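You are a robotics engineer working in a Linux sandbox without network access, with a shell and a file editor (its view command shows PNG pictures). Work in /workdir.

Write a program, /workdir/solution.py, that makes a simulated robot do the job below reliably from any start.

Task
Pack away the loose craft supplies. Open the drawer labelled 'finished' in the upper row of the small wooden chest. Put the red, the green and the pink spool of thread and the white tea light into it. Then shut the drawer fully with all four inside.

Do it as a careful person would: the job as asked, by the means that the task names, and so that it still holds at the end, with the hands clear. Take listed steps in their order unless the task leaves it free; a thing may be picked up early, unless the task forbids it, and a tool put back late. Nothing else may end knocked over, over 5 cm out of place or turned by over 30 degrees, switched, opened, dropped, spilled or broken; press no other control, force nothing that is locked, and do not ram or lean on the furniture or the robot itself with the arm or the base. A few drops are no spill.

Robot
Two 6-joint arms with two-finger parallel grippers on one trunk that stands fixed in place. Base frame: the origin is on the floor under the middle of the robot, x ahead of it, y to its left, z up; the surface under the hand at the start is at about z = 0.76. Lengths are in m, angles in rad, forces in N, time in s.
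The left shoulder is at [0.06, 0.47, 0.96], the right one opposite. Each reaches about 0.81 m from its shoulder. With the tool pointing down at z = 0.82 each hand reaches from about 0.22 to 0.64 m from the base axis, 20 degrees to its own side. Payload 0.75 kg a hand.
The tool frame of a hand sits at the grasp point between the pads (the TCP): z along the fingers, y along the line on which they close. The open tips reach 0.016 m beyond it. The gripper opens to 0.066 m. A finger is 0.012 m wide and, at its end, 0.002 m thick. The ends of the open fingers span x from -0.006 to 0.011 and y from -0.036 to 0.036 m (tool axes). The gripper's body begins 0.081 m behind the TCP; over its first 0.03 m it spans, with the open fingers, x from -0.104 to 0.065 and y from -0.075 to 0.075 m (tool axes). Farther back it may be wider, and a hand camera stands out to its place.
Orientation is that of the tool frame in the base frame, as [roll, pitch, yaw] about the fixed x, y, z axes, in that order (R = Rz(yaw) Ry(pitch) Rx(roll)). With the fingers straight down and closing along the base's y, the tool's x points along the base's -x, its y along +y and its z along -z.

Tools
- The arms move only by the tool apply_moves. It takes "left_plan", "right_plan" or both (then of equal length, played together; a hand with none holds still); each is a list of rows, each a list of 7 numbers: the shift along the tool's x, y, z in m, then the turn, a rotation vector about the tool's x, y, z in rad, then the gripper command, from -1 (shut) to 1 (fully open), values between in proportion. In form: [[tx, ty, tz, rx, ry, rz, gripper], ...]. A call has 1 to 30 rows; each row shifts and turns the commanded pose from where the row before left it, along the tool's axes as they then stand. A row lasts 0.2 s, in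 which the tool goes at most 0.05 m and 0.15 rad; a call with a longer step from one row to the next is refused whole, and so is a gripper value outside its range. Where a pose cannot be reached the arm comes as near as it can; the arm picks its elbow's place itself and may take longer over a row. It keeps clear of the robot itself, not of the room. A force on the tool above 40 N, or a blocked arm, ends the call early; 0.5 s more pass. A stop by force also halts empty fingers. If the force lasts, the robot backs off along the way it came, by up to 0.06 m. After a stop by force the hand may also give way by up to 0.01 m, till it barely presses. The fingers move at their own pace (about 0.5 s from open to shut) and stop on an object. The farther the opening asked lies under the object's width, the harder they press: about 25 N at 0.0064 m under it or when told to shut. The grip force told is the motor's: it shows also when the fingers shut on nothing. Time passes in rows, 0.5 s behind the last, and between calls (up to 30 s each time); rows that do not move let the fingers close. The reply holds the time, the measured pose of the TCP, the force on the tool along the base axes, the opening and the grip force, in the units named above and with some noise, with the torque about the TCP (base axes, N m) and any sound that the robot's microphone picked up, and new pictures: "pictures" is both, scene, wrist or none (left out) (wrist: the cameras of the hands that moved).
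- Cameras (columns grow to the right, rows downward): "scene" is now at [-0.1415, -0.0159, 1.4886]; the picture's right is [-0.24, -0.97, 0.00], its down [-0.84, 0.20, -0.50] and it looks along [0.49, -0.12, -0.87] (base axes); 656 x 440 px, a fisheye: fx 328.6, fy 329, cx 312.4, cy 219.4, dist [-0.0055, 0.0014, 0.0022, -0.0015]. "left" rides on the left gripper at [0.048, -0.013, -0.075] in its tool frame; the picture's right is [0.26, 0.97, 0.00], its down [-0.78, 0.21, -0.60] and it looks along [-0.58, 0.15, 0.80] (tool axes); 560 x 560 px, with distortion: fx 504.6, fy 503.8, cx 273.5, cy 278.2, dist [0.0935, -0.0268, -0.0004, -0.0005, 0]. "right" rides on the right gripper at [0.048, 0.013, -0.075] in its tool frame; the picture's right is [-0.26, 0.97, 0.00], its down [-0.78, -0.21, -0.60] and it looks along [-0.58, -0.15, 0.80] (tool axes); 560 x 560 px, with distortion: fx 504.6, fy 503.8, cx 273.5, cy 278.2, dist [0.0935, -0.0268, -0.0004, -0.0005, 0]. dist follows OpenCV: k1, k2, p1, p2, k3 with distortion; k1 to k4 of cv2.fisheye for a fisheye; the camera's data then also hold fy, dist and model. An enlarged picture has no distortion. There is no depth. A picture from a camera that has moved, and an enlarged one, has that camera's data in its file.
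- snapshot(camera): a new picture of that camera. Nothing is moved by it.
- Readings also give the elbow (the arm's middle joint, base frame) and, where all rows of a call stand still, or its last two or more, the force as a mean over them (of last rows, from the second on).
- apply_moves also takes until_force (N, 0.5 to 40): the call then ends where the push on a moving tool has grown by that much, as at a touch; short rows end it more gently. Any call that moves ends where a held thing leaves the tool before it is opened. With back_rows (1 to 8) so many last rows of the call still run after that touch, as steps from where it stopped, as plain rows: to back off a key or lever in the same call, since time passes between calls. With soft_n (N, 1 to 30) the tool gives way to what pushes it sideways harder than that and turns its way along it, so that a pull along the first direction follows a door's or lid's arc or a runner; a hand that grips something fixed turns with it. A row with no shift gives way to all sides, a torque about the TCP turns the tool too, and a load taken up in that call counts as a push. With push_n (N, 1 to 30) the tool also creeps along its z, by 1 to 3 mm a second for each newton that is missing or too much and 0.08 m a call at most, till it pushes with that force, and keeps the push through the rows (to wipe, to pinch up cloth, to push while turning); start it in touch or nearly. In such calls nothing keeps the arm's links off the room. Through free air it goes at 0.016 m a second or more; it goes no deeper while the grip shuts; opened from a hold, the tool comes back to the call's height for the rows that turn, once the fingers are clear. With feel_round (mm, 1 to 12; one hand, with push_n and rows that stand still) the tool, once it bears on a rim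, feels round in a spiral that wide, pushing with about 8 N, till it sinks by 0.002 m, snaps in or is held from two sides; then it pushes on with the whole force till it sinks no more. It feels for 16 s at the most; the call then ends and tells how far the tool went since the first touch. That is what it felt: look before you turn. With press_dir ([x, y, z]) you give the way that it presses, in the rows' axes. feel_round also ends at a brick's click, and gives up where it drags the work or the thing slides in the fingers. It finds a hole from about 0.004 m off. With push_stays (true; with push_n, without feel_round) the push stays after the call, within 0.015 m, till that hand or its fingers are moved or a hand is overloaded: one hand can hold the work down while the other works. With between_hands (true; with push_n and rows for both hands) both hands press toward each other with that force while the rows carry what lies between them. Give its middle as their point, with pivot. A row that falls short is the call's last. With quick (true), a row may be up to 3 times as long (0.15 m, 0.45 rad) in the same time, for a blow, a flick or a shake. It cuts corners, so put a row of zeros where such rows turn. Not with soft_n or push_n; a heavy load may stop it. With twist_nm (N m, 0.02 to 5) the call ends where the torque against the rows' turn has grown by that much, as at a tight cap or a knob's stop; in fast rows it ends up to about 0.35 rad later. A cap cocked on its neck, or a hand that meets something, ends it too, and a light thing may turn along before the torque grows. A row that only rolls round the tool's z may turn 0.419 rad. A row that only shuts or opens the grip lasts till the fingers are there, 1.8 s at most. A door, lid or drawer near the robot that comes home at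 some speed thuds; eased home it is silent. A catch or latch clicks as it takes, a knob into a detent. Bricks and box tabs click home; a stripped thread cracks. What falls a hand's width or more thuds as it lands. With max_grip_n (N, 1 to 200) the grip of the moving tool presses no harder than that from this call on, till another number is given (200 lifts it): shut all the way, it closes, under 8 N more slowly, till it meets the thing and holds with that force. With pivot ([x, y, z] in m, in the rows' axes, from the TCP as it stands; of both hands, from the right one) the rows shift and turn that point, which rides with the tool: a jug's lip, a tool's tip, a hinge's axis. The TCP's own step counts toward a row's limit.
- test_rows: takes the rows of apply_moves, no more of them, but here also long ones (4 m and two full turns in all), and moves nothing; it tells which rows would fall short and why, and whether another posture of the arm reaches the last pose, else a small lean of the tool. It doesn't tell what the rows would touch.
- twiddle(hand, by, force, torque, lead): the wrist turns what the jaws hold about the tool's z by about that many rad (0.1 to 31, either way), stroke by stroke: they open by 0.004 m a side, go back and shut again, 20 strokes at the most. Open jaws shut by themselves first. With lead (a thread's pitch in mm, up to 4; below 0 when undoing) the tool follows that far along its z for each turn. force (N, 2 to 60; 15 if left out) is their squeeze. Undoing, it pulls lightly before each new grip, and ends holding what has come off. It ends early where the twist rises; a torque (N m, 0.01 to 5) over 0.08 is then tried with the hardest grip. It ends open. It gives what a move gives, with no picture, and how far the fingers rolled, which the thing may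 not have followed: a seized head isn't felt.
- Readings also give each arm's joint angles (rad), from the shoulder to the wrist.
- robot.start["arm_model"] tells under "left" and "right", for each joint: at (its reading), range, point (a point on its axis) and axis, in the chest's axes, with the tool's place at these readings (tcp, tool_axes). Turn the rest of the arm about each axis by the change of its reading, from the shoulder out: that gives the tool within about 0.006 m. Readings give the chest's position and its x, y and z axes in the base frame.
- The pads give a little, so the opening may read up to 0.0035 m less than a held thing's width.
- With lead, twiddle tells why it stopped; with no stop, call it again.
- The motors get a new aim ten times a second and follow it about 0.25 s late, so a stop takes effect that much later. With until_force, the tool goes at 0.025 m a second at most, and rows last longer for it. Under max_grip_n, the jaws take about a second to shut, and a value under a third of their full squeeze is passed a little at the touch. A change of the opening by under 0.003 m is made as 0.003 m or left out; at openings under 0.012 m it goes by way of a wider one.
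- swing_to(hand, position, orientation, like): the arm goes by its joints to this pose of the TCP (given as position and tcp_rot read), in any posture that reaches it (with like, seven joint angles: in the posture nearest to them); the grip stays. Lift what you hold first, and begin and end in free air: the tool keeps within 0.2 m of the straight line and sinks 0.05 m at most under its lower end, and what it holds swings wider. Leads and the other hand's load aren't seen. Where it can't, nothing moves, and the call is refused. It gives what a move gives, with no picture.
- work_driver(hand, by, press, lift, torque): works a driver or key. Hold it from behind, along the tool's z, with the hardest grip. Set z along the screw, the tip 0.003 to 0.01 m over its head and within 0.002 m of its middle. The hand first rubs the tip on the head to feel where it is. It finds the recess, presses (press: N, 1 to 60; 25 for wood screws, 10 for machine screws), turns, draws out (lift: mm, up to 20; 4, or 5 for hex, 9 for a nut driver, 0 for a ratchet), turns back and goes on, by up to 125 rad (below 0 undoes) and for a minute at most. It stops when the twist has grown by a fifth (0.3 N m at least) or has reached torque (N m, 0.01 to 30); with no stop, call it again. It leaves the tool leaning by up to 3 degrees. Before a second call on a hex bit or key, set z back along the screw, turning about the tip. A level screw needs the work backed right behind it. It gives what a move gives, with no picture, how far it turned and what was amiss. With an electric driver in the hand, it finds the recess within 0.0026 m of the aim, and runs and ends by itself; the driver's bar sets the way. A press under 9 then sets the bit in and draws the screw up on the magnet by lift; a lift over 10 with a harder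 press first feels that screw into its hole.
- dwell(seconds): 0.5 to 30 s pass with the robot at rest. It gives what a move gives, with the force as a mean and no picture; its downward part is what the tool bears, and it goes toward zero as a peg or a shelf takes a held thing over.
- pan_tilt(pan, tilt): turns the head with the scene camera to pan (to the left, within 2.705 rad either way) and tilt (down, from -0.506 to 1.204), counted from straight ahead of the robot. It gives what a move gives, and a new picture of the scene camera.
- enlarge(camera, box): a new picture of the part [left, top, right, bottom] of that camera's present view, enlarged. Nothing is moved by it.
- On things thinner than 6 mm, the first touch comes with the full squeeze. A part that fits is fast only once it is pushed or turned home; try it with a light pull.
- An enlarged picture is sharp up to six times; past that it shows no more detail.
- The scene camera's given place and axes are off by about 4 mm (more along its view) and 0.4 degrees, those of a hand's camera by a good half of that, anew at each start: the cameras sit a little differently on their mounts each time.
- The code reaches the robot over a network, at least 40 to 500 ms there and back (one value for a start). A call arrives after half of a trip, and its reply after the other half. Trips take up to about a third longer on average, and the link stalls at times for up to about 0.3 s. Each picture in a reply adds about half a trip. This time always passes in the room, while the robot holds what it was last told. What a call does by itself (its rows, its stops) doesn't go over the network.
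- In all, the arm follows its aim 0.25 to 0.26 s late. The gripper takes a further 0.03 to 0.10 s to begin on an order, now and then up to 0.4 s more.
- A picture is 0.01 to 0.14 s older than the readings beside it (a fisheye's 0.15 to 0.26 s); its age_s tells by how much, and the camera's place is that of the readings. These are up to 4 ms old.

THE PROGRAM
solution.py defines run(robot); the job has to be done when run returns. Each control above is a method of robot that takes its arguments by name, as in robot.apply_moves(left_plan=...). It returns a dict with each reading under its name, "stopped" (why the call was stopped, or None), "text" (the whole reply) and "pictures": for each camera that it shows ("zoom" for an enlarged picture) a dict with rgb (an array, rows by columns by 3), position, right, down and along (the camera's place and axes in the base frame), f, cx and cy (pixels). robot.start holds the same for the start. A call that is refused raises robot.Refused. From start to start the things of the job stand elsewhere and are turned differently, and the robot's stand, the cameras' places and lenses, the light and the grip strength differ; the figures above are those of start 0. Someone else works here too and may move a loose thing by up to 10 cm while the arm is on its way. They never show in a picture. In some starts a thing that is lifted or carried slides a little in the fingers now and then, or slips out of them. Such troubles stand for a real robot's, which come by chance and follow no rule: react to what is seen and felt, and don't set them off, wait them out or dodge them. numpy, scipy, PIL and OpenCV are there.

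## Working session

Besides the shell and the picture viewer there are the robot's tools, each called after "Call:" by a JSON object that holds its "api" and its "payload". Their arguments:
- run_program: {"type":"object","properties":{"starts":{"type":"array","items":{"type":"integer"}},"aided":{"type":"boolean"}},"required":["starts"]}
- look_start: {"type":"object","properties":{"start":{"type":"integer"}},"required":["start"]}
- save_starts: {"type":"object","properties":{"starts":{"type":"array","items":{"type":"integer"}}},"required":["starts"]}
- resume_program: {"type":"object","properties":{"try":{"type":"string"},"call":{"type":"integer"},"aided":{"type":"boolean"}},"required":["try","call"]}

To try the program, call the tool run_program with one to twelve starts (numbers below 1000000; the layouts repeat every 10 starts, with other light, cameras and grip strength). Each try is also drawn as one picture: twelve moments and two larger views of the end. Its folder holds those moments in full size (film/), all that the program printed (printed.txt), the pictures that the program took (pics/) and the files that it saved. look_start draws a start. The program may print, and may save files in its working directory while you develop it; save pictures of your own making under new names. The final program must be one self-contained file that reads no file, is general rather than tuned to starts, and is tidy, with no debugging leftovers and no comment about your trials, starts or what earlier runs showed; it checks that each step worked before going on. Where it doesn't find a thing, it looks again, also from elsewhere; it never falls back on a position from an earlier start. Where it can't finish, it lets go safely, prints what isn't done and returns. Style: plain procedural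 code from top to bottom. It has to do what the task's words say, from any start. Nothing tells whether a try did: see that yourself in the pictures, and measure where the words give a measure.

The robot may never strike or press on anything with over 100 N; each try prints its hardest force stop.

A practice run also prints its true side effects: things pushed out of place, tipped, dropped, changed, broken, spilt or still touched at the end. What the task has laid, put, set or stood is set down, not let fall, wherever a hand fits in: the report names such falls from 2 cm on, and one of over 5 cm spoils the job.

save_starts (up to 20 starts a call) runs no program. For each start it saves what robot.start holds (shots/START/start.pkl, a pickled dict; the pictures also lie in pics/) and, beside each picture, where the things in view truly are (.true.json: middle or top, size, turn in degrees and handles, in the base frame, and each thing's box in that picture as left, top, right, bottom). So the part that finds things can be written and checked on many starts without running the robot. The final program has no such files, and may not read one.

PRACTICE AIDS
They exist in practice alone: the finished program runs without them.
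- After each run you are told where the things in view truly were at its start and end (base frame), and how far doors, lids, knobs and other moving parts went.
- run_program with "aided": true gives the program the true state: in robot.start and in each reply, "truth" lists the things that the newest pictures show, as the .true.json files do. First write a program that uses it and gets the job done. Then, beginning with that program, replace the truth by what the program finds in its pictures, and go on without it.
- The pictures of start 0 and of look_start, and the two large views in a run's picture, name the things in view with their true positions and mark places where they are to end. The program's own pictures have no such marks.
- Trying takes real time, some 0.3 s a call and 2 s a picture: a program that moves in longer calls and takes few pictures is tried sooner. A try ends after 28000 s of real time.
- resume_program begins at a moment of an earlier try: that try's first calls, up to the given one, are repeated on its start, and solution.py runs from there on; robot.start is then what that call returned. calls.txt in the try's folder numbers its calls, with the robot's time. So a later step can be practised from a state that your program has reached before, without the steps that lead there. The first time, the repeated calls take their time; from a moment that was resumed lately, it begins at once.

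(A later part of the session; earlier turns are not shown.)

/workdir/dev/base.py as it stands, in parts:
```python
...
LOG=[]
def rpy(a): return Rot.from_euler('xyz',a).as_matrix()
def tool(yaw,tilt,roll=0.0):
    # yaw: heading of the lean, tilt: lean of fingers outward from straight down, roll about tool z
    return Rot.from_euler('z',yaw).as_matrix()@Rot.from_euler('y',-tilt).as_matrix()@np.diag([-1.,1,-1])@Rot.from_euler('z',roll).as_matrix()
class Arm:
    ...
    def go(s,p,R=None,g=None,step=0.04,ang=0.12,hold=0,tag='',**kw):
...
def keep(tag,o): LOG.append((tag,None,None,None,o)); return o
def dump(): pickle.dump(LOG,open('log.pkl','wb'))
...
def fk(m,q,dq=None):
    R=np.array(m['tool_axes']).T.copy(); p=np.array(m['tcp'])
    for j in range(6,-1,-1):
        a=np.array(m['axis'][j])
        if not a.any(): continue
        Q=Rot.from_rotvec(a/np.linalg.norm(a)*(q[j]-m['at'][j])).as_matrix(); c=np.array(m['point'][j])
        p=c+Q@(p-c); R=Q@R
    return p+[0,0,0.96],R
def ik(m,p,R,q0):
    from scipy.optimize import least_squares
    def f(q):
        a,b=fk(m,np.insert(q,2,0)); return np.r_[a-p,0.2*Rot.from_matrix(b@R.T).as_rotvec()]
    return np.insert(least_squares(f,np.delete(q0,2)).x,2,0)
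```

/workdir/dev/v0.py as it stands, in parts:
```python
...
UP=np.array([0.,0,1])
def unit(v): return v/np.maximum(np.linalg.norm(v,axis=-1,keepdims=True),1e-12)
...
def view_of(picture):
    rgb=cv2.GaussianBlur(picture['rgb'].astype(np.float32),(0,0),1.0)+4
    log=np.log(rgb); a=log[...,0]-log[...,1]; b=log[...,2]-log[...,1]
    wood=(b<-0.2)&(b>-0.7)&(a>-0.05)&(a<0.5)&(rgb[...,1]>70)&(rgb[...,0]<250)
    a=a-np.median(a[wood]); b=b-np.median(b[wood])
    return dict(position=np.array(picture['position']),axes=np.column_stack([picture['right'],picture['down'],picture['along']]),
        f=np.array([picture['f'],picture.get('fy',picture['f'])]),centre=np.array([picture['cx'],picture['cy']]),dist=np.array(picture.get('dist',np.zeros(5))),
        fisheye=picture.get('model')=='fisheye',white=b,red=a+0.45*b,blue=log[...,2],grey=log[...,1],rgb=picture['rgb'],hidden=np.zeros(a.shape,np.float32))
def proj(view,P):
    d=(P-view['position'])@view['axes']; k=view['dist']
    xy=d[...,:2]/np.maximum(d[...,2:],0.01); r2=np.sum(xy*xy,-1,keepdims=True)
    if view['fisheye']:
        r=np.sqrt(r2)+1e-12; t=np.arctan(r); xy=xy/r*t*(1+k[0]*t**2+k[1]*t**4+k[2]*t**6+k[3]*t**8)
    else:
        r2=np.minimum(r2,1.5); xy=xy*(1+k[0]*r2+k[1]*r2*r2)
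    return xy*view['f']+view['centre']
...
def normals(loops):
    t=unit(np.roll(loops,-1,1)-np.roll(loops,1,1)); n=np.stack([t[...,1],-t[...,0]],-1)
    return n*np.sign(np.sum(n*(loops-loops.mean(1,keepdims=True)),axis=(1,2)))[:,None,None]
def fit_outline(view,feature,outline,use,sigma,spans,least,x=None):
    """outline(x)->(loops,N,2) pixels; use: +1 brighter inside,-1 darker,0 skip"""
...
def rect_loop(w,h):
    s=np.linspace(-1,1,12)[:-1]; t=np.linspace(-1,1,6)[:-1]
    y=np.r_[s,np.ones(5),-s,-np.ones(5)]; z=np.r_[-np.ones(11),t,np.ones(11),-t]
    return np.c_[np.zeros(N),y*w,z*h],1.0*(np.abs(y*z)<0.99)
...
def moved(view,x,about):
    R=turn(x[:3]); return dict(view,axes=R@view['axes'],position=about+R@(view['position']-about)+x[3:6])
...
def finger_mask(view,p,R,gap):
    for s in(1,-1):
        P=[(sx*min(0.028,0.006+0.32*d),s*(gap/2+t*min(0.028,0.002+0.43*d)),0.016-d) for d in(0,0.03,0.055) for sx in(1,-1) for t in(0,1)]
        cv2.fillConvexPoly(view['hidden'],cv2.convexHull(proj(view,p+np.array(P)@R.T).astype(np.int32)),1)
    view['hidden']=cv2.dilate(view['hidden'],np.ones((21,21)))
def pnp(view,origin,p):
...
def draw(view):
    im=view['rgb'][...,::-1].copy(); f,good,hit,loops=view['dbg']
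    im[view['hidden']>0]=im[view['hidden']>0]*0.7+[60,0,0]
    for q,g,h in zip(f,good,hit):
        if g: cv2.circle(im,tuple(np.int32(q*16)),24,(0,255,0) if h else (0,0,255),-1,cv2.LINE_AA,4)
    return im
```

View /workdir/view/a.png

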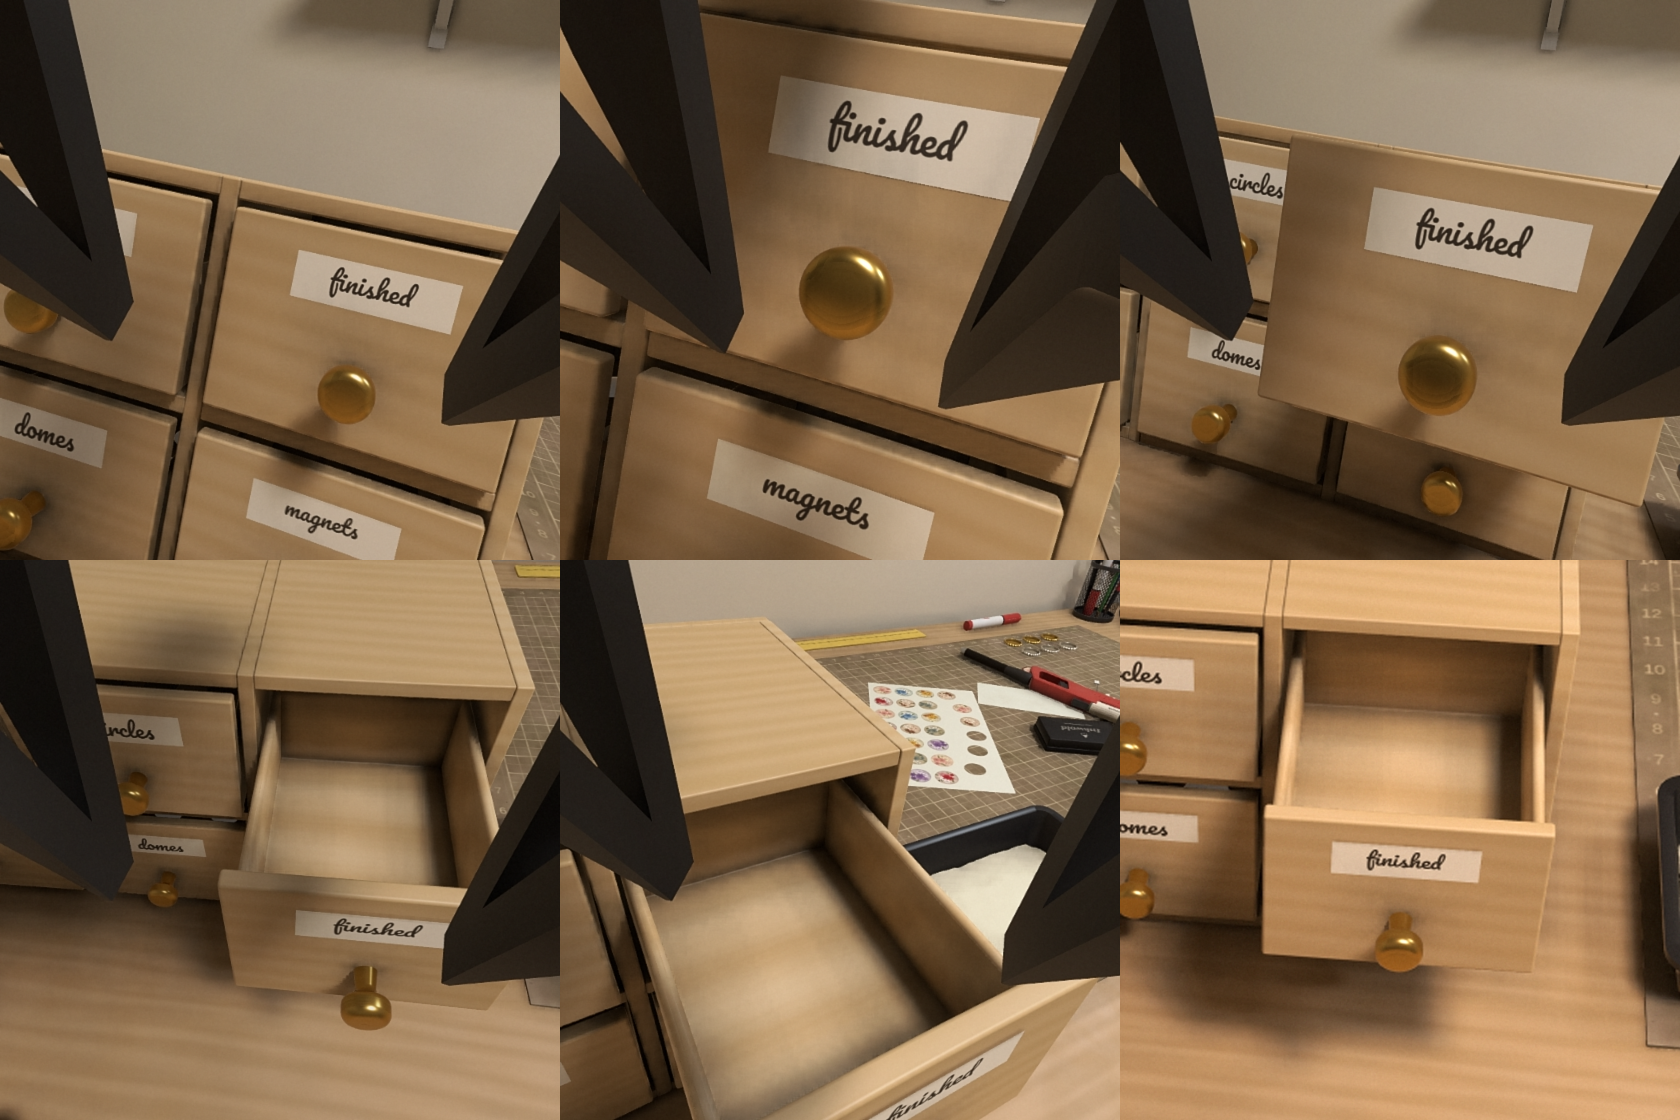

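```bash
cd /workdir; cat > /tmp/ba.py <<'E'
exec(open('dev/base.py').read()); exec(open('dev/v0.py').read())
from scipy.optimize import least_squares
V=[]
for s in (21,26,33,47,58):
    L=pickle.load(open(f'runs/004_start{s}/log.pkl','rb'))
    K=[t for t in L[0][4]['truth'] if t['name']=='finished drawer'][0]['handles'][0]; origin=np.array([0.554,K[1]+0.128,0.76])
    for t,h,pc,Rc,o in L:
        if t=='chest':
            v=view_of(o['pictures']['zoom']); p=origin
        elif t in('view','above','near'):
            v=view_of(o['pictures'][h]); p=np.array(o[h+'_position']); R=rpy(o[h+'_tcp_rot']); finger_mask(v,p,R,o[h+'_opening'])
        else: continue
        x,frac,n,cov,rms=pnp(v,origin,p)
        if n>70 and frac>0.45: V.append(dict(s=s,h=h,t=t,v=v,p=p,origin=origin,x=x,o=o,model=L[0][4]['arm_model'].get(h)))
print(len(V))
cells=np.array([[0,c*0.128,r*0.096] for r in(0,1) for c in(-1,0,1)])
def model(g,eye):
    lw,lh,lz,kx,kz,rd,rs,kt=g[:8]; dx=np.r_[g[8:11],0,g[11:13]]; dy=np.r_[g[13:16],0,g[16:18]]; dz=np.r_[g[18:21],0,g[21:23]]
    C=cells+np.c_[dx,dy,dz]
    rect,use=rect_loop(lw,lh); labels=C[:,None]+rect+[-0.0083,0,lz]
    c=C+[kx,0,kz]; ray=unit(c-eye); e1=unit(np.cross(ray,UP)); e2=np.cross(ray,e1)
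    a=np.linspace(0,2*np.pi,N,endpoint=False); n=e1[:,None]*np.cos(a)[:,None]+e2[:,None]*np.sin(a)[:,None]
    knobs=c[:,None]+rs*n+rd*unit(n*[0,1,1])+kt*np.tanh(n*[8,0,0])
    return np.concatenate([labels,knobs]),np.vstack([np.tile(use,(6,1)),-1.0*(n[...,0]<0.25)])
g=np.r_[0.030,0.0088,0.074,-0.025,0.039,0.0053,0.005,0.001,np.zeros(15)]; g0=g.copy()
for it in range(4):
    for w in V:
        v=w['v']; loops,use=model(g,moved(v,w['x'],w['p'])['position']-w['origin'])
        out=lambda x:proj(moved(v,x,w['p']),loops+w['origin'])
        w['x'],w['frac'],w['n'],w['cov'],w['rms']=fit_outline(v,v['blue'],out,use,np.array([.06]*3+[.012]*3),(6,5) if it<2 else (3,),0.06,w['x'])
        w['pts'],w['good']=v['dbg'][0],v['dbg'][1]; w['nrm']=normals(v['dbg'][3]).reshape(-1,2)
    # Gauss-Newton with Schur-free dense solve
    for k in range(4):
        nG=len(g); H=np.zeros((nG+6*len(V),)*2); b=np.zeros(len(H)); tot=[]
        for i,w in enumerate(V):
            def res(g,x):
                m=moved(w['v'],x,w['p']); return np.sum((proj(m,model(g,m['position']-w['origin'])[0]+w['origin']).reshape(-1,2)-w['pts'])*w['nrm'],1)[w['good']]
            r=res(g,w['x']); J=np.c_[np.stack([(res(g+1e-6*e,w['x'])-r)/1e-6 for e in np.eye(nG)],1),np.stack([(res(g,w['x']+1e-6*e)-r)/1e-6 for e in np.eye(6)],1)]
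            wt=1/(1+(r/(2 if it<2 else 1))**2)**2; idx=np.r_[np.arange(nG),nG+6*i+np.arange(6)]
            H[np.ix_(idx,idx)]+=J.T@(J*wt[:,None]); b[idx]-=J.T@(wt*r)
            sg=np.array([.06]*3+[.012]*3) if w['t']!='chest' else np.array([.007]*3+[.008]*3)
            H[idx[-6:],idx[-6:]]+=1/sg**2; b[idx[-6:]]-=w['x']/sg**2; tot.append(r)
        sg=np.full(nG,0.002); sg[2]=1e-6
        H[np.arange(nG),np.arange(nG)]+=1/sg**2; b[:nG]-=(g-g0)/sg**2
        d=np.linalg.solve(H,b); g=g+d[:nG]
        for i,w in enumerate(V): w['x']=w['x']+d[nG+6*i:nG+6*i+6]
    r=np.concatenate(tot); print(it,np.median(np.abs(r)),np.mean(np.abs(r)<1)); print(np.round(g*1000,2))
for w in V:
    if w['s'] in(21,47): print(w['s'],w['h'],w['t'],np.round(w['p'],2),'rot',np.round(np.degrees(w['x'][:3]),1),'pos',np.round(w['x'][3:]*1000,1),f"{w['frac']:.2f} {w['n']} {w['rms']:.2f}",'sd',np.round(np.sqrt(np.diag(w['cov']))[3:]*1000,1))
ims=[cv2.resize(draw(w['v']),(500,500),interpolation=cv2.INTER_AREA) for w in V[:6]]
cv2.imwrite('view/a.png',np.vstack([np.hstack(ims[:3]),np.hstack(ims[3:])]))
pickle.dump([{k:w[k] for k in w if k not in('v','o')}|{'q':w['o'].get(f"{w['h']}_joint angles"),'rot':w['o'].get(f"{w['h']}_tcp_rot")} for w in V],open('/tmp/V.pkl','wb'))
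E
time python3 /tmp/ba.py
```

```text
58
0 0.16638015122429065 0.8759424263193969
[ 30.05   9.12  74.   -23.78  38.97   4.98   4.68   0.84   1.07   1.31   1.27  -0.45  -0.56   0.03  -0.45  -0.89  -0.51  -0.78   0.43   0.4    0.39   0.01  -0.15]
1 0.17776600189708402 0.8861668185961714
[ 30.06   9.12  74.   -23.88  38.96   5.13   4.51   0.75   1.08   1.36   1.32  -0.4   -0.57   0.04  -0.43  -0.82  -0.5   -0.79   0.42   0.44   0.51   0.03   0.02]
2 0.15459710112796887 0.8862364363221017
[ 30.06   9.12  74.   -24.04  38.94   5.21   4.46   0.65   1.01   1.31   1.3   -0.38  -0.61   0.03  -0.46  -0.85  -0.49  -0.81   0.43   0.39   0.39  -0.01  -0.07]
3 0.15525495789358218 0.8858546617915904
[ 30.06   9.12  74.   -24.08  38.93   5.21   4.46   0.6    1.     1.3    1.29  -0.39  -0.62   0.02  -0.46  -0.86  -0.49  -0.81   0.43   0.39   0.39  -0.01  -0.07]
21 None chest [0.55 0.18 0.76] rot [-0.1 -0.6 -0.3] pos [ 4.  -1.1  5.1] 0.83 237 0.29 sd [1.1 0.5 1.1]
21 left view [0.33 0.26 1.05] rot [-3.2  1.4  4.8] pos [-2.9 -0.7 -3.4] 0.92 167 0.43 sd [1.8 2.1 1.1]
21 left view [0.36 0.2  0.96] rot [-3.4  2.   5.7] pos [ 1.1  0.9 -1. ] 0.87 151 0.30 sd [1.3 1.1 1. ]
21 left view [0.42 0.13 0.97] rot [-3.3  2.5  1.8] pos [ 6.2  7.7 -0.2] 0.60 84 0.64 sd [1.6 1.8 1. ]
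21 left view [0.4  0.11 0.93] rot [-4.2  2.6  5.2] pos [ 3.2  7.5 -3.2] 0.94 129 0.34 sd [0.8 1.1 1. ]
21 left view [0.36 0.27 0.9 ] rot [-3.9  0.9  6. ] pos [ 1.   4.8 -3.9] 0.96 133 0.34 sd [0.7 1.7 1.7]
21 left view [0.36 0.06 0.9 ] rot [-3.3  2.1  5.4] pos [ 0.8  5.9 -4.3] 0.92 107 0.24 sd [0.9 2.3 1.8]
21 left above [0.44 0.25 0.9 ] rot [-4.5  1.2  5.8] pos [ 2.3  5.9 -2.1] 1.00 108 0.29 sd [0.7 0.6 0.8]
21 right view [ 0.33 -0.1   0.99] rot [-0.5 -0.4  0.2] pos [-1.3  4.4 -3.8] 0.92 87 0.32 sd [4.4 3.6 2.9]
21 right view [ 0.36 -0.03  0.95] rot [-0.6 -0.5  0.2] pos [-1.5  4.  -3.4] 0.94 180 0.32 sd [1.3 0.8 1.1]
47 None chest [0.55 0.18 0.76] rot [ 0.  -0.2 -0.3] pos [-5.2  1.5  3.3] 0.85 240 0.27 sd [1.1 0.5 1. ]
47 left view [0.33 0.26 1.06] rot [-2.4  0.6  1.2] pos [-1.8 -1.9 -0.7] 0.88 156 0.44 sd [1.9 1.9 1.1]
47 left view [0.36 0.19 0.96] rot [-2.2  0.6  2.2] pos [-0.6 -0.6  1.7] 0.89 138 0.35 sd [1.4 1.2 1.2]
47 left view [0.42 0.13 0.97] rot [-2.3  0.9  1.7] pos [-0.2 -0.3  1.9] 0.96 130 0.32 sd [0.9 0.9 0.6]
47 left view [0.4  0.11 0.93] rot [-2.   1.4  2.1] pos [ 0.1  4.3 -0.1] 0.92 115 0.27 sd [1.  1.5 1.3]
47 left view [0.36 0.27 0.9 ] rot [-2.2  0.2  2.3] pos [ 0.6  1.8 -0.8] 0.94 167 0.37 sd [0.7 1.4 1.4]
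47 left view [0.36 0.06 0.9 ] rot [-1.9  1.2  1.8] pos [-0.4  3.7 -1.4] 0.92 100 0.26 sd [1.2 3.  2.2]
47 left above [0.38 0.36 0.91] rot [-2.4 -0.4  2.3] pos [2.7 0.3 1. ] 0.93 94 0.33 sd [1.4 2.5 1.5]
47 left above [0.39 0.13 0.88] rot [-2.   1.1  2.3] pos [0.6 4.3 0. ] 0.89 134 0.24 sd [0.5 1.  1.1]
47 right above [ 0.34 -0.21  0.92] rot [-1.4 -1.6 -0.9] pos [-1.   4.3 -2.9] 1.00 94 0.21 sd [4.  3.  4.4]
47 right view [ 0.33 -0.1   1.  ] rot [-0.8 -2.9 -2. ] pos [ 1.8  3.7 -2.2] 0.87 83 0.32 sd [4.6 3.7 3. ]
47 right view [ 0.36 -0.03  0.95] rot [-0.3 -2.1 -1.4] pos [-1.6  6.4 -1.2] 0.93 179 0.29 sd [1.3 0.8 1.1]
real	0m17.161s
user	0m16.452s
sys	0m1.574s
```

View /workdir/view/a.png

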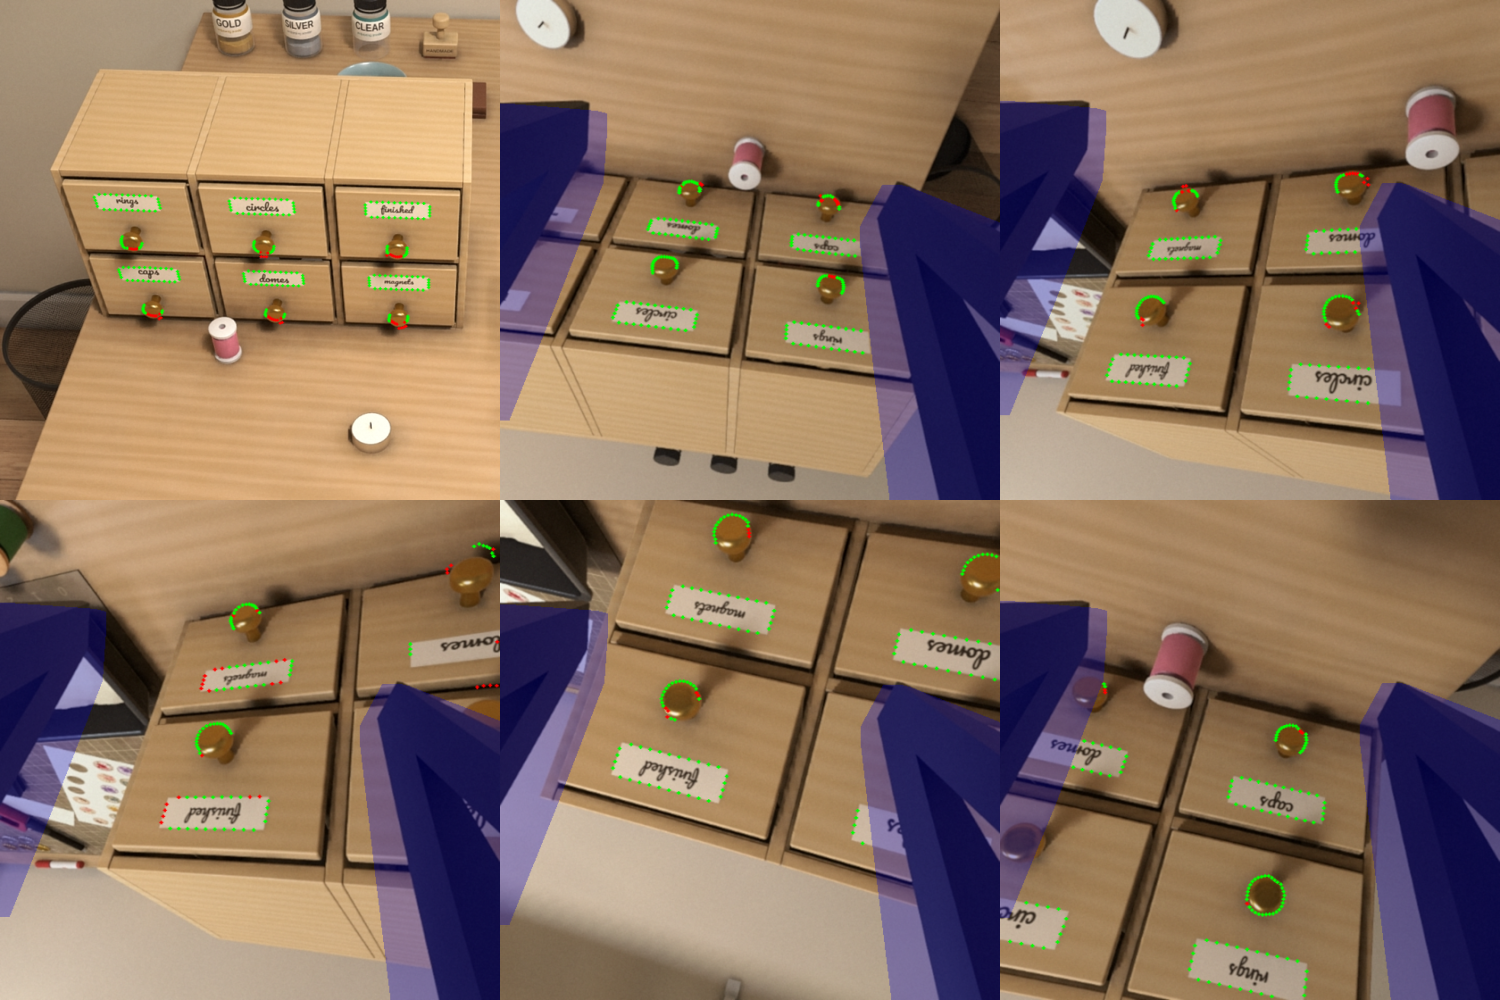

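```bash
cd /workdir; cat > /tmp/c.py <<'E'
exec(open('dev/base.py').read()); exec(open('dev/v0.py').read())
V=pickle.load(open('/tmp/V.pkl','rb'))
for s in (21,26,33,47,58):
    for h in('left','right'):
        for w in V:
            if w['s']==s and w['h']==h and w['frac']>0.8:
                R=rpy(w['rot']); print(s,h,'q',np.round(np.delete(w['q'],2),2),'rot_tool',np.round(np.degrees(R.T@w['x'][:3]),1),'pos',np.round(w['x'][3:]*1000,1),'pos_tool',np.round(R.T@w['x'][3:]*1000,1))
print(V[1]['model'])
E
python3 /tmp/c.py
```

```text
21 left q [ 0.72 -0.18  1.81 -0.08  1.32  0.43] rot_tool [ 2.4  0.3 -5.4] pos [-2.9 -0.7 -3.4] pos_tool [ 3.2 -1.5  2.8]
21 left q [ 0.75 -0.03  2.02 -0.03  0.74  0.07] rot_tool [ 1.3 -0.7 -6.8] pos [ 1.1  0.9 -1. ] pos_tool [0.1 1.4 1. ]
21 left q [ 0.98  0.22  1.95 -1.02  0.47  1.4 ] rot_tool [-0.3  0.7 -7.1] pos [ 3.2  7.5 -3.2] pos_tool [2.2 8.2 2.2]
21 left q [ 0.71 -0.06  2.32 -0.5   0.49  0.9 ] rot_tool [ 0.6  0.1 -7.2] pos [ 1.   4.8 -3.9] pos_tool [1.9 5.  3.4]
21 left q [ 1.09  0.41  1.62 -0.52  0.84  1.19] rot_tool [ 0.6  1.4 -6.5] pos [ 0.8  5.9 -4.3] pos_tool [2.4 5.9 3.5]
21 left q [ 0.63  0.1   2.16 -0.73  0.34  1.02] rot_tool [ 0.1  0.1 -7.4] pos [ 2.3  5.9 -2.1] pos_tool [0.6 6.3 2.1]
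21 right q [ 1.01  0.19  1.57 -0.17  1.13  0.56] rot_tool [ 0.5 -0.1 -0.4] pos [-1.3  4.4 -3.8] pos_tool [0.3 4.5 3.9]
21 right q [ 1.04  0.36  1.54 -0.24  0.8   0.47] rot_tool [ 0.5 -0.  -0.5] pos [-1.5  4.  -3.4] pos_tool [0.4 4.1 3.6]
26 left q [ 0.57 -0.28  1.89 -0.04  1.32  0.28] rot_tool [-1.1  2.3  1.7] pos [ 0.6  6.1 -4.5] pos_tool [2.1 6.  4. ]
26 left q [ 0.62 -0.12  2.13  0.05  0.72 -0.1 ] rot_tool [0.1 2.6 2. ] pos [ 0.9  5.3 -5. ] pos_tool [4.5 4.7 3.5]
26 left q [ 0.68  0.14  1.76  0.02  0.85 -0.03] rot_tool [-0.1  2.6  2. ] pos [ 0.7  5.8 -4.4] pos_tool [4.6 5.  2.7]
26 left q [ 0.89  0.12  2.1  -1.11  0.39  1.43] rot_tool [-2.2  0.5  1.9] pos [10.5  7.9 -0.8] pos_tool [-4.  11.3  5.3]
26 left q [ 0.54 -0.15  2.42 -0.37  0.43  0.65] rot_tool [-1.3  1.9  2.1] pos [ 4.1  6.2 -5.3] pos_tool [-0.   6.9  6. ]
26 left q [ 1.03  0.29  1.82 -0.54  0.75  1.18] rot_tool [-2.3  0.8  1.9] pos [ 7.1  9.3 -1.6] pos_tool [-3.6 10.5  3.9]
26 left q [ 0.21 -0.24  2.58 -0.44  0.17  0.55] rot_tool [-0.9  2.1  2.1] pos [ 4.   3.8 -6.9] pos_tool [1.1 4.1 7.8]
26 left q [ 0.59  0.09  2.28 -0.96  0.26  1.24] rot_tool [-2.   0.7  2.1] pos [ 8.1  8.2 -2.9] pos_tool [-3.1  9.8  6. ]
26 right q [ 0.82  0.15  1.92 -0.01  0.73  0.  ] rot_tool [-0.7 -1.9  1.1] pos [-3.8  0.2 -0.7] pos_tool [ 2.6  3.  -0.2]
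26 right q [ 1.09  0.51  1.31 -0.24  0.89  0.5 ] rot_tool [-1.4 -1.   0.9] pos [-5.1  0.8 -0.6] pos_tool [ 3.2  3.9 -1. ]
33 left q [ 0.71 -0.18  1.8  -0.08  1.32  0.42] rot_tool [1.9 0.5 0.8] pos [-7.1  0.5  1.8] pos_tool [ 6.4 -1.6 -3.2]
33 left q [ 0.75 -0.02  2.01 -0.03  0.74  0.06] rot_tool [ 1.3 -0.  -0.3] pos [-5.1  2.9  2.1] pos_tool [ 4.4 -1.1 -4.3]
33 left q [ 0.77  0.24  1.61 -0.03  0.89  0.09] rot_tool [ 1.5 -0.   0. ] pos [-5.   3.9  2. ] pos_tool [ 5.1 -0.3 -4.3]
33 left q [ 0.97  0.23  1.95 -1.03  0.48  1.41] rot_tool [-0.6  0.3 -0.7] pos [-1.7  6.4 -1.3] pos_tool [ 3.7  5.2 -2. ]
33 left q [ 0.71 -0.06  2.32 -0.52  0.49  0.92] rot_tool [ 0.3  0.1 -0.5] pos [-3.7  2.4 -0.8] pos_tool [ 4.   1.6 -1.3]
33 left q [ 1.09  0.41  1.63 -0.52  0.84  1.19] rot_tool [ 0.2  1.1 -0.3] pos [-3.8  3.7  0.3] pos_tool [ 3.8  2.9 -2.4]
33 left q [ 0.71 -0.41  2.53 -0.    0.67  0.01] rot_tool [ 1.2 -0.4 -0.3] pos [-4.   0.9  1. ] pos_tool [ 3.1 -1.9 -2.2]
33 left q [ 0.7  -0.13  2.57  0.    0.34  0.  ] rot_tool [ 0.6 -0.3 -0.5] pos [-2.4  3.2  1.1] pos_tool [ 3.3  0.9 -2.4]
33 right q [ 1.01  0.22  1.56 -0.17  1.14  0.56] rot_tool [ 1.6 -2.2 -2.3] pos [ 2.2  7.7 -2.4] pos_tool [-4.8  5.8  3.6]
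33 right q [ 1.03  0.36  1.54 -0.24  0.79  0.46] rot_tool [ 1.1 -1.3 -2.9] pos [-1.7  8.5 -1.1] pos_tool [-3.2  7.6  2.8]
47 left q [ 0.71 -0.18  1.81 -0.07  1.32  0.42] rot_tool [ 2.2 -0.1 -1.7] pos [-1.8 -1.9 -0.7] pos_tool [ 1.2 -2.3  0.5]
47 left q [ 0.75 -0.02  2.01 -0.03  0.74  0.07] rot_tool [ 1.1 -1.  -2.9] pos [-0.6 -0.6  1.7] pos_tool [-0.6 -0.9 -1.6]
47 left q [ 0.77  0.23  1.62 -0.03  0.89  0.09] rot_tool [ 1.4 -0.8 -2.5] pos [-0.2 -0.3  1.9] pos_tool [-0.8 -0.4 -1.7]
47 left q [ 0.97  0.22  1.95 -1.02  0.47  1.4 ] rot_tool [ 0.2  0.5 -3.2] pos [ 0.1  4.3 -0.1] pos_tool [ 1.1  4.1 -1. ]
47 left q [ 0.71 -0.06  2.33 -0.5   0.49  0.9 ] rot_tool [ 0.9 -0.3 -3.1] pos [ 0.6  1.8 -0.8] pos_tool [0.2 1.9 0.8]
47 left q [ 1.09  0.41  1.62 -0.52  0.85  1.18] rot_tool [ 1.   0.8 -2.6] pos [-0.4  3.7 -1.4] pos_tool [1.7 3.6 0.7]
47 left q [ 0.34 -0.13  2.29  0.02  0.66 -0.02] rot_tool [ 1.3 -1.2 -2.8] pos [2.7 0.3 1. ] pos_tool [-2.7  1.1 -0.1]
47 left q [ 0.94  0.27  2.   -0.85  0.44  1.26] rot_tool [ 0.4  0.3 -3.2] pos [0.6 4.3 0. ] pos_tool [ 0.8  4.2 -0.6]
47 right q [ 0.74 -0.02  2.14 -0.01  0.67  0.01] rot_tool [ 2.3 -0.3  0.1] pos [-1.   4.3 -2.9] pos_tool [-1.   3.8  3.5]
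47 right q [ 1.01  0.19  1.57 -0.17  1.14  0.56] rot_tool [ 2.6 -2.1  1.4] pos [ 1.8  3.7 -2.2] pos_tool [-2.6  2.4  3.1]
47 right q [ 1.04  0.36  1.54 -0.24  0.8   0.47] rot_tool [ 2.1 -1.4  0.5] pos [-1.6  6.4 -1.2] pos_tool [-2.   6.   2.3]
58 left q [ 0.71 -0.18  1.8  -0.08  1.33  0.43] rot_tool [-0.4 -2.1 -2. ] pos [-4.1 -1.8  1. ] pos_tool [ 3.2 -2.9 -1.7]
58 left q [ 0.75 -0.01  2.   -0.03  0.74  0.07] rot_tool [-0.9 -1.9 -1.5] pos [-4.3 -1.5  2.6] pos_tool [ 1.1 -3.9 -3.3]
58 left q [ 0.77  0.24  1.61 -0.03  0.89  0.09] rot_tool [-0.9 -1.7 -1.6] pos [-5.  -1.7  2.1] pos_tool [ 1.7 -4.6 -3. ]
58 left q [ 0.97  0.22  1.94 -1.02  0.48  1.39] rot_tool [ 1.4 -0.9 -1.4] pos [-11.1  -5.2   0.2] pos_tool [ 5.6 -9.1 -6.1]
58 left q [ 0.71 -0.06  2.32 -0.51  0.49  0.92] rot_tool [ 0.8 -1.9 -1.4] pos [-5.8 -4.7  0.7] pos_tool [ 3.9 -5.8 -2.8]
58 left q [ 1.09  0.42  1.62 -0.52  0.85  1.19] rot_tool [ 1.2 -1.5 -1.5] pos [-8.6 -3.7  1. ] pos_tool [ 6.3 -5.4 -4.6]
58 left q [ 0.31 -0.34  2.48  0.02  0.67 -0.01] rot_tool [-0.8 -2.1 -1.3] pos [-1.4  0.5  1.2] pos_tool [ 1.   0.  -1.6]
58 left q [ 0.64  0.12  2.04  0.    0.64 -0.  ] rot_tool [-0.9 -1.8 -1.4] pos [-2.9 -1.3  1.8] pos_tool [ 0.8 -2.8 -2.2]
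58 left q [ 0.64  0.34  2.    0.01  0.46 -0.  ] rot_tool [-1.  -2.3 -1.1] pos [-2.4 -1.4  0.8] pos_tool [ 0.8 -2.6 -1.1]
58 right q [ 0.77 -0.25  2.41 -0.01  0.65 -0.  ] rot_tool [ 0.5 -0.1  1. ] pos [-1.2  3.2 -3.5] pos_tool [-0.2  3.2  3.7]
58 right q [ 0.78 -0.02  2.43 -0.02  0.38  0.02] rot_tool [ 0.4 -0.2  0.8] pos [-0.5  2.2 -2.5] pos_tool [-0.2  1.9  2.7]
58 right q [ 1.01  0.18  1.57 -0.16  1.13  0.55] rot_tool [ 0.6 -0.4  1. ] pos [-1.2  1.7 -3.2] pos_tool [1.1 2.1 2.9]
58 right q [ 1.04  0.36  1.54 -0.24  0.8   0.47] rot_tool [0.8 0.1 1.1] pos [-1.6  0.6 -2.9] pos_tool [2.1 1.5 2.1]
{'at': [1.04091, 0.33842, 0.0, 0.63495, 0.00262, 2.17904, 1.03987], 'range': [[-3.05433, 3.05433], [-1.81514, 1.22173], [0.0, 0.0], [0.03491, 3.10669], [-3.05433, 3.05433], [-1.8326, 2.19911], [-3.05433, 3.05433]], 'point': [[0.06, 0.47, -0.048], [0.06, 0.47, 0.0], [0.06, 0.47, 0.0], [0.1387, 0.3356, 0.2632], [0.2223, 0.1929, 0.3757], [0.2641, 0.1215, 0.4319], [0.2633, 0.1224, 0.3272]], 'axis': [[0.0, 0.0, -1.0], [0.8629, 0.5054, 0.0], [0.0, 0.0, 0.0], [0.8629, 0.5054, 0.0], [-0.4178, 0.7135, -0.5625], [0.8637, 0.5041, -0.0022], [0.0073, -0.0082, 0.9999]], 'slides': [False, False, False, False, False, False, False], 'tcp': [0.2627, 0.1232, 0.2322], 'tool_axes': [[-1.0, 0.0018, 0.0066], [0.0019, 1.0, 0.0082], [-0.0066, 0.0082, -0.9999]]}
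```

```bash
cd /workdir; cat > /tmp/c.py <<'E'
exec(open('dev/base.py').read()); exec(open('dev/v0.py').read())
V=pickle.load(open('/tmp/V.pkl','rb'))
def jac(m,q):
    p,R=fk(m,q); J=[]
    for j in (0,1,3,4,5,6):
        e=np.zeros(7); e[j]=1e-5; a,b=fk(m,q+e); J.append(np.r_[Rot.from_matrix(b@R.T).as_rotvec(),a-p]/1e-5)
    return np.array(J).T,R
for s in (21,26,33,47,58):
    W=[w for w in V if w['s']==s and w['h']=='left' and w['frac']>0.8]
    A=[];B=[];Ws=[]
    for w in W:
        J,R=jac(w['model'],np.array(w['q'])); M=np.zeros((6,6)); M[:3,:3]=R; M[3:,3:]=R
        A.append(np.c_[J,M,np.eye(6)]); B.append(w['x']); Ws.append(np.linalg.inv(w['cov']*0.25+np.diag([0.001]*3+[0.0003]*3)**2))
    sg=np.r_[[0.03]*5,0.08,[0.005]*3,[0.003]*3,[0.002]*3,[0.001]*3]
    H=np.diag(1/sg**2)+sum(a.T@w@a for a,w in zip(A,Ws)); x=np.linalg.solve(H,sum(a.T@w@b for a,w,b in zip(A,Ws,B)))
    print(s,'dq',np.round(np.degrees(x[:6]),1),'camrot',np.round(np.degrees(x[6:9]),1),'campos',np.round(x[9:12]*1000,1),'base',np.round(np.degrees(x[12:15]),1),np.round(x[15:]*1000,1))
    for a,b,w in zip(A,B,Ws):
        r=b-a@x; print('   ',np.round(np.degrees(r[:3]),1),np.round(r[3:]*1000,1),round(r@w@r,1))
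E
python3 /tmp/c.py
```

```text
21 dq [-0.7 -0.6  0.4  3.1 -0.4  3.8] camrot [-0.3 -0.2 -0. ] campos [-0.9  2.1  3.2] base [ 0.  -0.1  0. ] [ 0.5  1.3 -0.6]
    [-0.  -0.1 -0. ] [-0.5 -0.  -0.4] 0.8
    [0.1 0.  0. ] [-0.2  0.1  0.2] 1.1
    [ 0.  -0.2  0.1] [-0.7  0.1 -0.2] 2.8
    [-0.1 -0.3 -0.1] [ 0.2  0.3 -1. ] 4.9
    [ 0.1 -0.2 -0.1] [-0.2  0.6 -0.9] 2.4
    [-0.1 -0.1  0. ] [-0.  -0.3 -0.1] 2.4
26 dq [ 0.1 -0.4  0.3 -0.6  2.4 -1.4] camrot [0.1 0.3 0. ] campos [-1.  -1.3  3.2] base [-0.  0. -0.] [ 6.9  1.5 -0.7]
    [ 0.1 -0.1  0. ] [ 0.1 -0.3  0. ] 1.0
    [-0.   0.  -0.1] [0.4 0.5 0.4] 2.6
    [-0.   0.1 -0.1] [-0.3  0.4  0.4] 3.9
    [0.1 0.2 0.1] [-0.2  0.4  0. ] 7.6
    [-0.1 -0.  -0.1] [ 0.7 -0.5 -0.3] 10.4
    [ 0.1 -0.   0.1] [-0.7  0.5  0.4] 10.5
    [-0.2 -0.  -0.1] [ 1.2 -1.  -0.9] 21.7
    [-0.  -0.2 -0.1] [ 0.2  0.2 -0.4] 1.7
33 dq [-0.6 -0.1 -0.3  2.   0.6 -1.8] camrot [ 0.2 -0.3  0. ] campos [ 3.5 -1.7 -2.7] base [-0.1 -0.  -0. ] [ 0.   1.5 -1.3]
    [-0.1 -0.  -0.1] [ 0.1  0.9 -0.6] 1.8
    [0.1 0.1 0.1] [-0.4 -0.1  0.3] 2.1
    [ 0.   0.1 -0.1] [-0.3  0.5 -0.1] 4.9
    [0.  0.  0.2] [-0.4  0.1 -0.1] 4.6
    [-0.1 -0.3 -0.2] [ 0.4 -0.5 -0.9] 14.5
    [-0.   0.1  0.1] [0.2 0.4 0.6] 3.6
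    [-0.1 -0.1 -0.1] [ 1.2 -0.8 -0.7] 9.3
    [-0.  -0.1 -0.1] [ 0.8  0.1 -0.4] 1.7
47 dq [-0.5 -0.4  0.3  2.4 -0.6  0.6] camrot [-0.1 -0.2 -0. ] campos [-2.   0.2  0.2] base [ 0.  -0.2  0. ] [ 0.3  2.7 -1. ]
    [-0.1 -0.1  0. ] [-0.5 -0.1 -0.6] 2.5
    [ 0.1 -0.1  0.1] [-1.  -0.3  0.1] 2.8
    [ 0.1 -0.   0. ] [-0.4  0.1 -0.2] 2.9
    [ 0.  -0.   0.1] [-0.6 -0.3  0.1] 2.0
    [-0.1 -0.3 -0.2] [ 0.3 -0.4 -0.8] 11.8
    [-0.  -0.3 -0.1] [-0.1  1.1 -1. ] 4.7
    [-0.1 -0.1 -0.2] [ 0.8  0.5 -0.2] 4.0
    [ 0.  -0.1  0. ] [-0.2  0.4 -0.3] 1.8
58 dq [ 0.7 -0.2  0.1 -0.7 -1.5  2.7] camrot [-0.5 -0.1 -0. ] campos [ 3.7  0.7 -1.7] base [ 0.1 -0.3  0.1] [-1.6  1.5 -0.8]
    [-0.  -0.1  0.2] [-1.  -0.4 -0.8] 5.3
    [ 0.1 -0.2  0.1] [-0.6 -0.6  0.4] 5.1
    [0.2 0.  0.1] [-0.7 -0.1 -0.3] 8.6
    [ 0.  -0.  -0.1] [-0.6  0.3  0.1] 2.2
    [-0.1 -0.4 -0.1] [-0.2 -0.1 -0.9] 6.0
    [-0.1 -0.2 -0.2] [ 0.1  1.5 -0.8] 5.8
    [-0.  -0.2 -0.2] [ 0.3  0.3 -0.4] 4.2
    [ 0. -0. -0.] [ 0.3 -0.1 -0.4] 2.0
    [-0.  -0.5 -0.2] [ 1.   0.5 -1.5] 4.4
```

```bash
cd /workdir
cat > /tmp/c.py <<'E'
exec(open('dev/base.py').read())
for s in (21,47):
    L=pickle.load(open(f'runs/004_start{s}/log.pkl','rb')); st=L[0][4]; m=st['arm_model']['left']
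    qp=np.array(st['left_joint angles'])
    for t,h,pc,Rc,o in L:
        if h!='left': continue
        q=np.array(o['left_joint angles']); qc=ik(m,pc,Rc,q)
        print(s,f'{t:6s}','moved',np.round(np.delete(q-qp,2),2),'lag mrad',np.round(np.delete(qc-q,2)*1000).astype(int),'q',np.round(np.delete(q,2)[1:5],1)); qp=q
E
python3 /tmp/c.py
```

```text
21 park   moved [-0.97 -0.68  0.99  0.01 -0.31 -0.97] lag mrad [ 15  -8  -3 -12  -2  14] q [-0.3  1.6  0.   1.9]
21 view   moved [ 0.65  0.15  0.19 -0.09 -0.55  0.36] lag mrad [ 0 17 -7 -6  2 -2] q [-0.2  1.8 -0.1  1.3]
21 view   moved [ 0.03  0.16  0.21  0.05 -0.58 -0.36] lag mrad [ 1 18 -4 -3 -7 -6] q [-0.   2.  -0.   0.7]
21 view   moved [ 0.02  0.26 -0.4  -0.01  0.14  0.01] lag mrad [  4  14 -18  -6   9   5] q [ 0.2  1.6 -0.   0.9]
21 view   moved [ 0.21 -0.01  0.33 -0.99 -0.41  1.31] lag mrad [  1   2   3 -10   1   6] q [ 0.2  1.9 -1.   0.5]
21 view   moved [-0.27 -0.28  0.37  0.52  0.01 -0.49] lag mrad [ -3 -19   4  -2  14  -5] q [-0.1  2.3 -0.5  0.5]
21 view   moved [ 0.39  0.46 -0.7  -0.02  0.36  0.29] lag mrad [ -3  14 -12   5   5  -3] q [ 0.4  1.6 -0.5  0.8]
21 mid    moved [-0.26 -0.49  0.37  0.42  0.05 -0.91] lag mrad [ -6 -16   2   3   9  -9] q [-0.1  2.  -0.1  0.9]
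21 above  moved [-0.2   0.18  0.17 -0.63 -0.55  0.74] lag mrad [ -1  12   1 -17   1   9] q [ 0.1  2.2 -0.7  0.3]
21 near   moved [-0.05  0.26 -0.1  -0.33 -0.11  0.31] lag mrad [ -2   7 -17  13   6 -19] q [ 0.4  2.1 -1.1  0.2]
21 up     moved [ 0.06 -0.29  0.12  0.38  0.14 -0.36] lag mrad [  4 -21   2  -5  10   2] q [ 0.1  2.2 -0.7  0.4]
21 above  moved [ 0.21  0.25 -0.44  0.68  0.35 -0.96] lag mrad [  0  11  -9   2   4 -10] q [ 0.3  1.7 -0.   0.7]
21 near   moved [ 0.    0.2  -0.05  0.01 -0.14 -0.01] lag mrad [  0   7 -12  -7  -1   4] q [0.5 1.7 0.  0.6]
21 up     moved [ 0.   -0.21  0.05  0.    0.17 -0.  ] lag mrad [  0 -23  -5  -7  17   6] q [0.3 1.7 0.  0.8]
21 park   moved [-0.78 -0.63 -0.11  0.01  1.09  0.08] lag mrad [ 17 -12 -17 -19  15  14] q [-0.3  1.6  0.   1.9]
47 park   moved [-0.96 -0.57  0.82  0.01 -0.24 -0.96] lag mrad [  6 -15  11 -10 -13   7] q [-0.3  1.6  0.   1.9]
47 view   moved [ 0.64  0.15  0.2  -0.08 -0.56  0.35] lag mrad [  5  17  -1 -10   0   7] q [-0.2  1.8 -0.1  1.3]
47 view   moved [ 0.04  0.16  0.21  0.04 -0.59 -0.35] lag mrad [ 1 14  5 -1  0 -7] q [-0.   2.  -0.   0.7]
47 view   moved [ 0.02  0.26 -0.4  -0.01  0.15  0.02] lag mrad [  3  18 -18  -4   6   2] q [ 0.2  1.6 -0.   0.9]
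47 view   moved [ 0.2  -0.01  0.33 -0.99 -0.42  1.31] lag mrad [  7   1   1 -11   2   9] q [ 0.2  1.9 -1.   0.5]
47 view   moved [-0.26 -0.29  0.38  0.52  0.02 -0.49] lag mrad [ -6 -12  -1  -6  10  -2] q [-0.1  2.3 -0.5  0.5]
47 view   moved [ 0.38  0.47 -0.71 -0.02  0.36  0.28] lag mrad [-1 12 -6 -1 -2  3] q [ 0.4  1.6 -0.5  0.8]
47 mid    moved [-0.26 -0.49  0.37  0.42  0.05 -0.9 ] lag mrad [ -8 -18   3   5   9 -11] q [-0.1  2.  -0.1  0.9]
47 above  moved [ 0.16  0.48 -0.47  0.11 -0.04 -0.29] lag mrad [ 5  7 -2 -3 -1  2] q [0.4 1.5 0.  0.9]
47 near   moved [ 0.    0.18 -0.05  0.   -0.12 -0.  ] lag mrad [ 5  9 -6 -5 -6  4] q [0.6 1.5 0.  0.7]
47 up     moved [ 0.   -0.18  0.03  0.    0.16 -0.  ] lag mrad [  3 -34  11  -5   3   6] q [0.4 1.5 0.  0.9]
47 above  moved [-0.66 -0.54  0.77  0.02 -0.24 -0.01] lag mrad [  1 -17   3 -23  -5  16] q [-0.1  2.3  0.   0.7]
47 near   moved [-0.01  0.22  0.01  0.02 -0.25 -0.03] lag mrad [  6   7   2 -44  -4  45] q [0.1 2.3 0.  0.4]
47 up     moved [ 0.   -0.27 -0.01 -0.02  0.3   0.02] lag mrad [  6 -28 -12 -26  17  27] q [-0.2  2.3  0.   0.7]
47 above  moved [ 0.6   0.45 -0.29 -0.88 -0.27  1.29] lag mrad [ 8  9 -6 -9  6 13] q [ 0.3  2.  -0.8  0.4]
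47 near   moved [-0.05  0.23 -0.14 -0.14 -0.08  0.11] lag mrad [  1   7   1 -25  -1  28] q [ 0.5  1.9 -1.   0.4]
47 up     moved [ 0.08 -0.26  0.15  0.18  0.12 -0.14] lag mrad [ -1 -26  12  -2   3  -1] q [ 0.2  2.  -0.8  0.5]
47 park   moved [-0.9  -0.6  -0.36  0.83  1.37 -1.18] lag mrad [ 18   9 -22 -14  19  17] q [-0.4  1.6  0.   1.8]
```

```bash
cd /workdir; cat > dev/e4.py <<'E'
def run(robot):
    try: main(robot)
    finally: dump()
def main(robot):
    Arm.rep=lambda s,o,tag: LOG.append((tag,s.h,s.p.copy(),s.R.copy(),o))
    keep('start',robot.start)
    L=Arm(robot,'left')
    p=np.array([0.49,0.03,1.04]); R=tool(-0.15,0.4)
    L.go(p,R,tag='go')
    for ax,name in ((2,'z'),(0,'x'),(1,'y')):
        for sgn,n in((-1,8),(1,12),(-1,4)):
            for i in range(n):
                p=p+np.eye(3)[ax]*sgn*0.004
                L.go(p,R,tag=name)
    for i in range(3): L.go(p,R,tag='hold',hold=5)
    for d in ([0,0,-0.04],[0,0,0.04],[0,0,-0.04],[-0.04,0,0],[0.04,0,0],[0,0,0.04]):
        p=p+d; L.go(p,R,tag='slow',step=0.005)
E
cat dev/base.py dev/e4.py > solution.py
```

```text
(no output)
```

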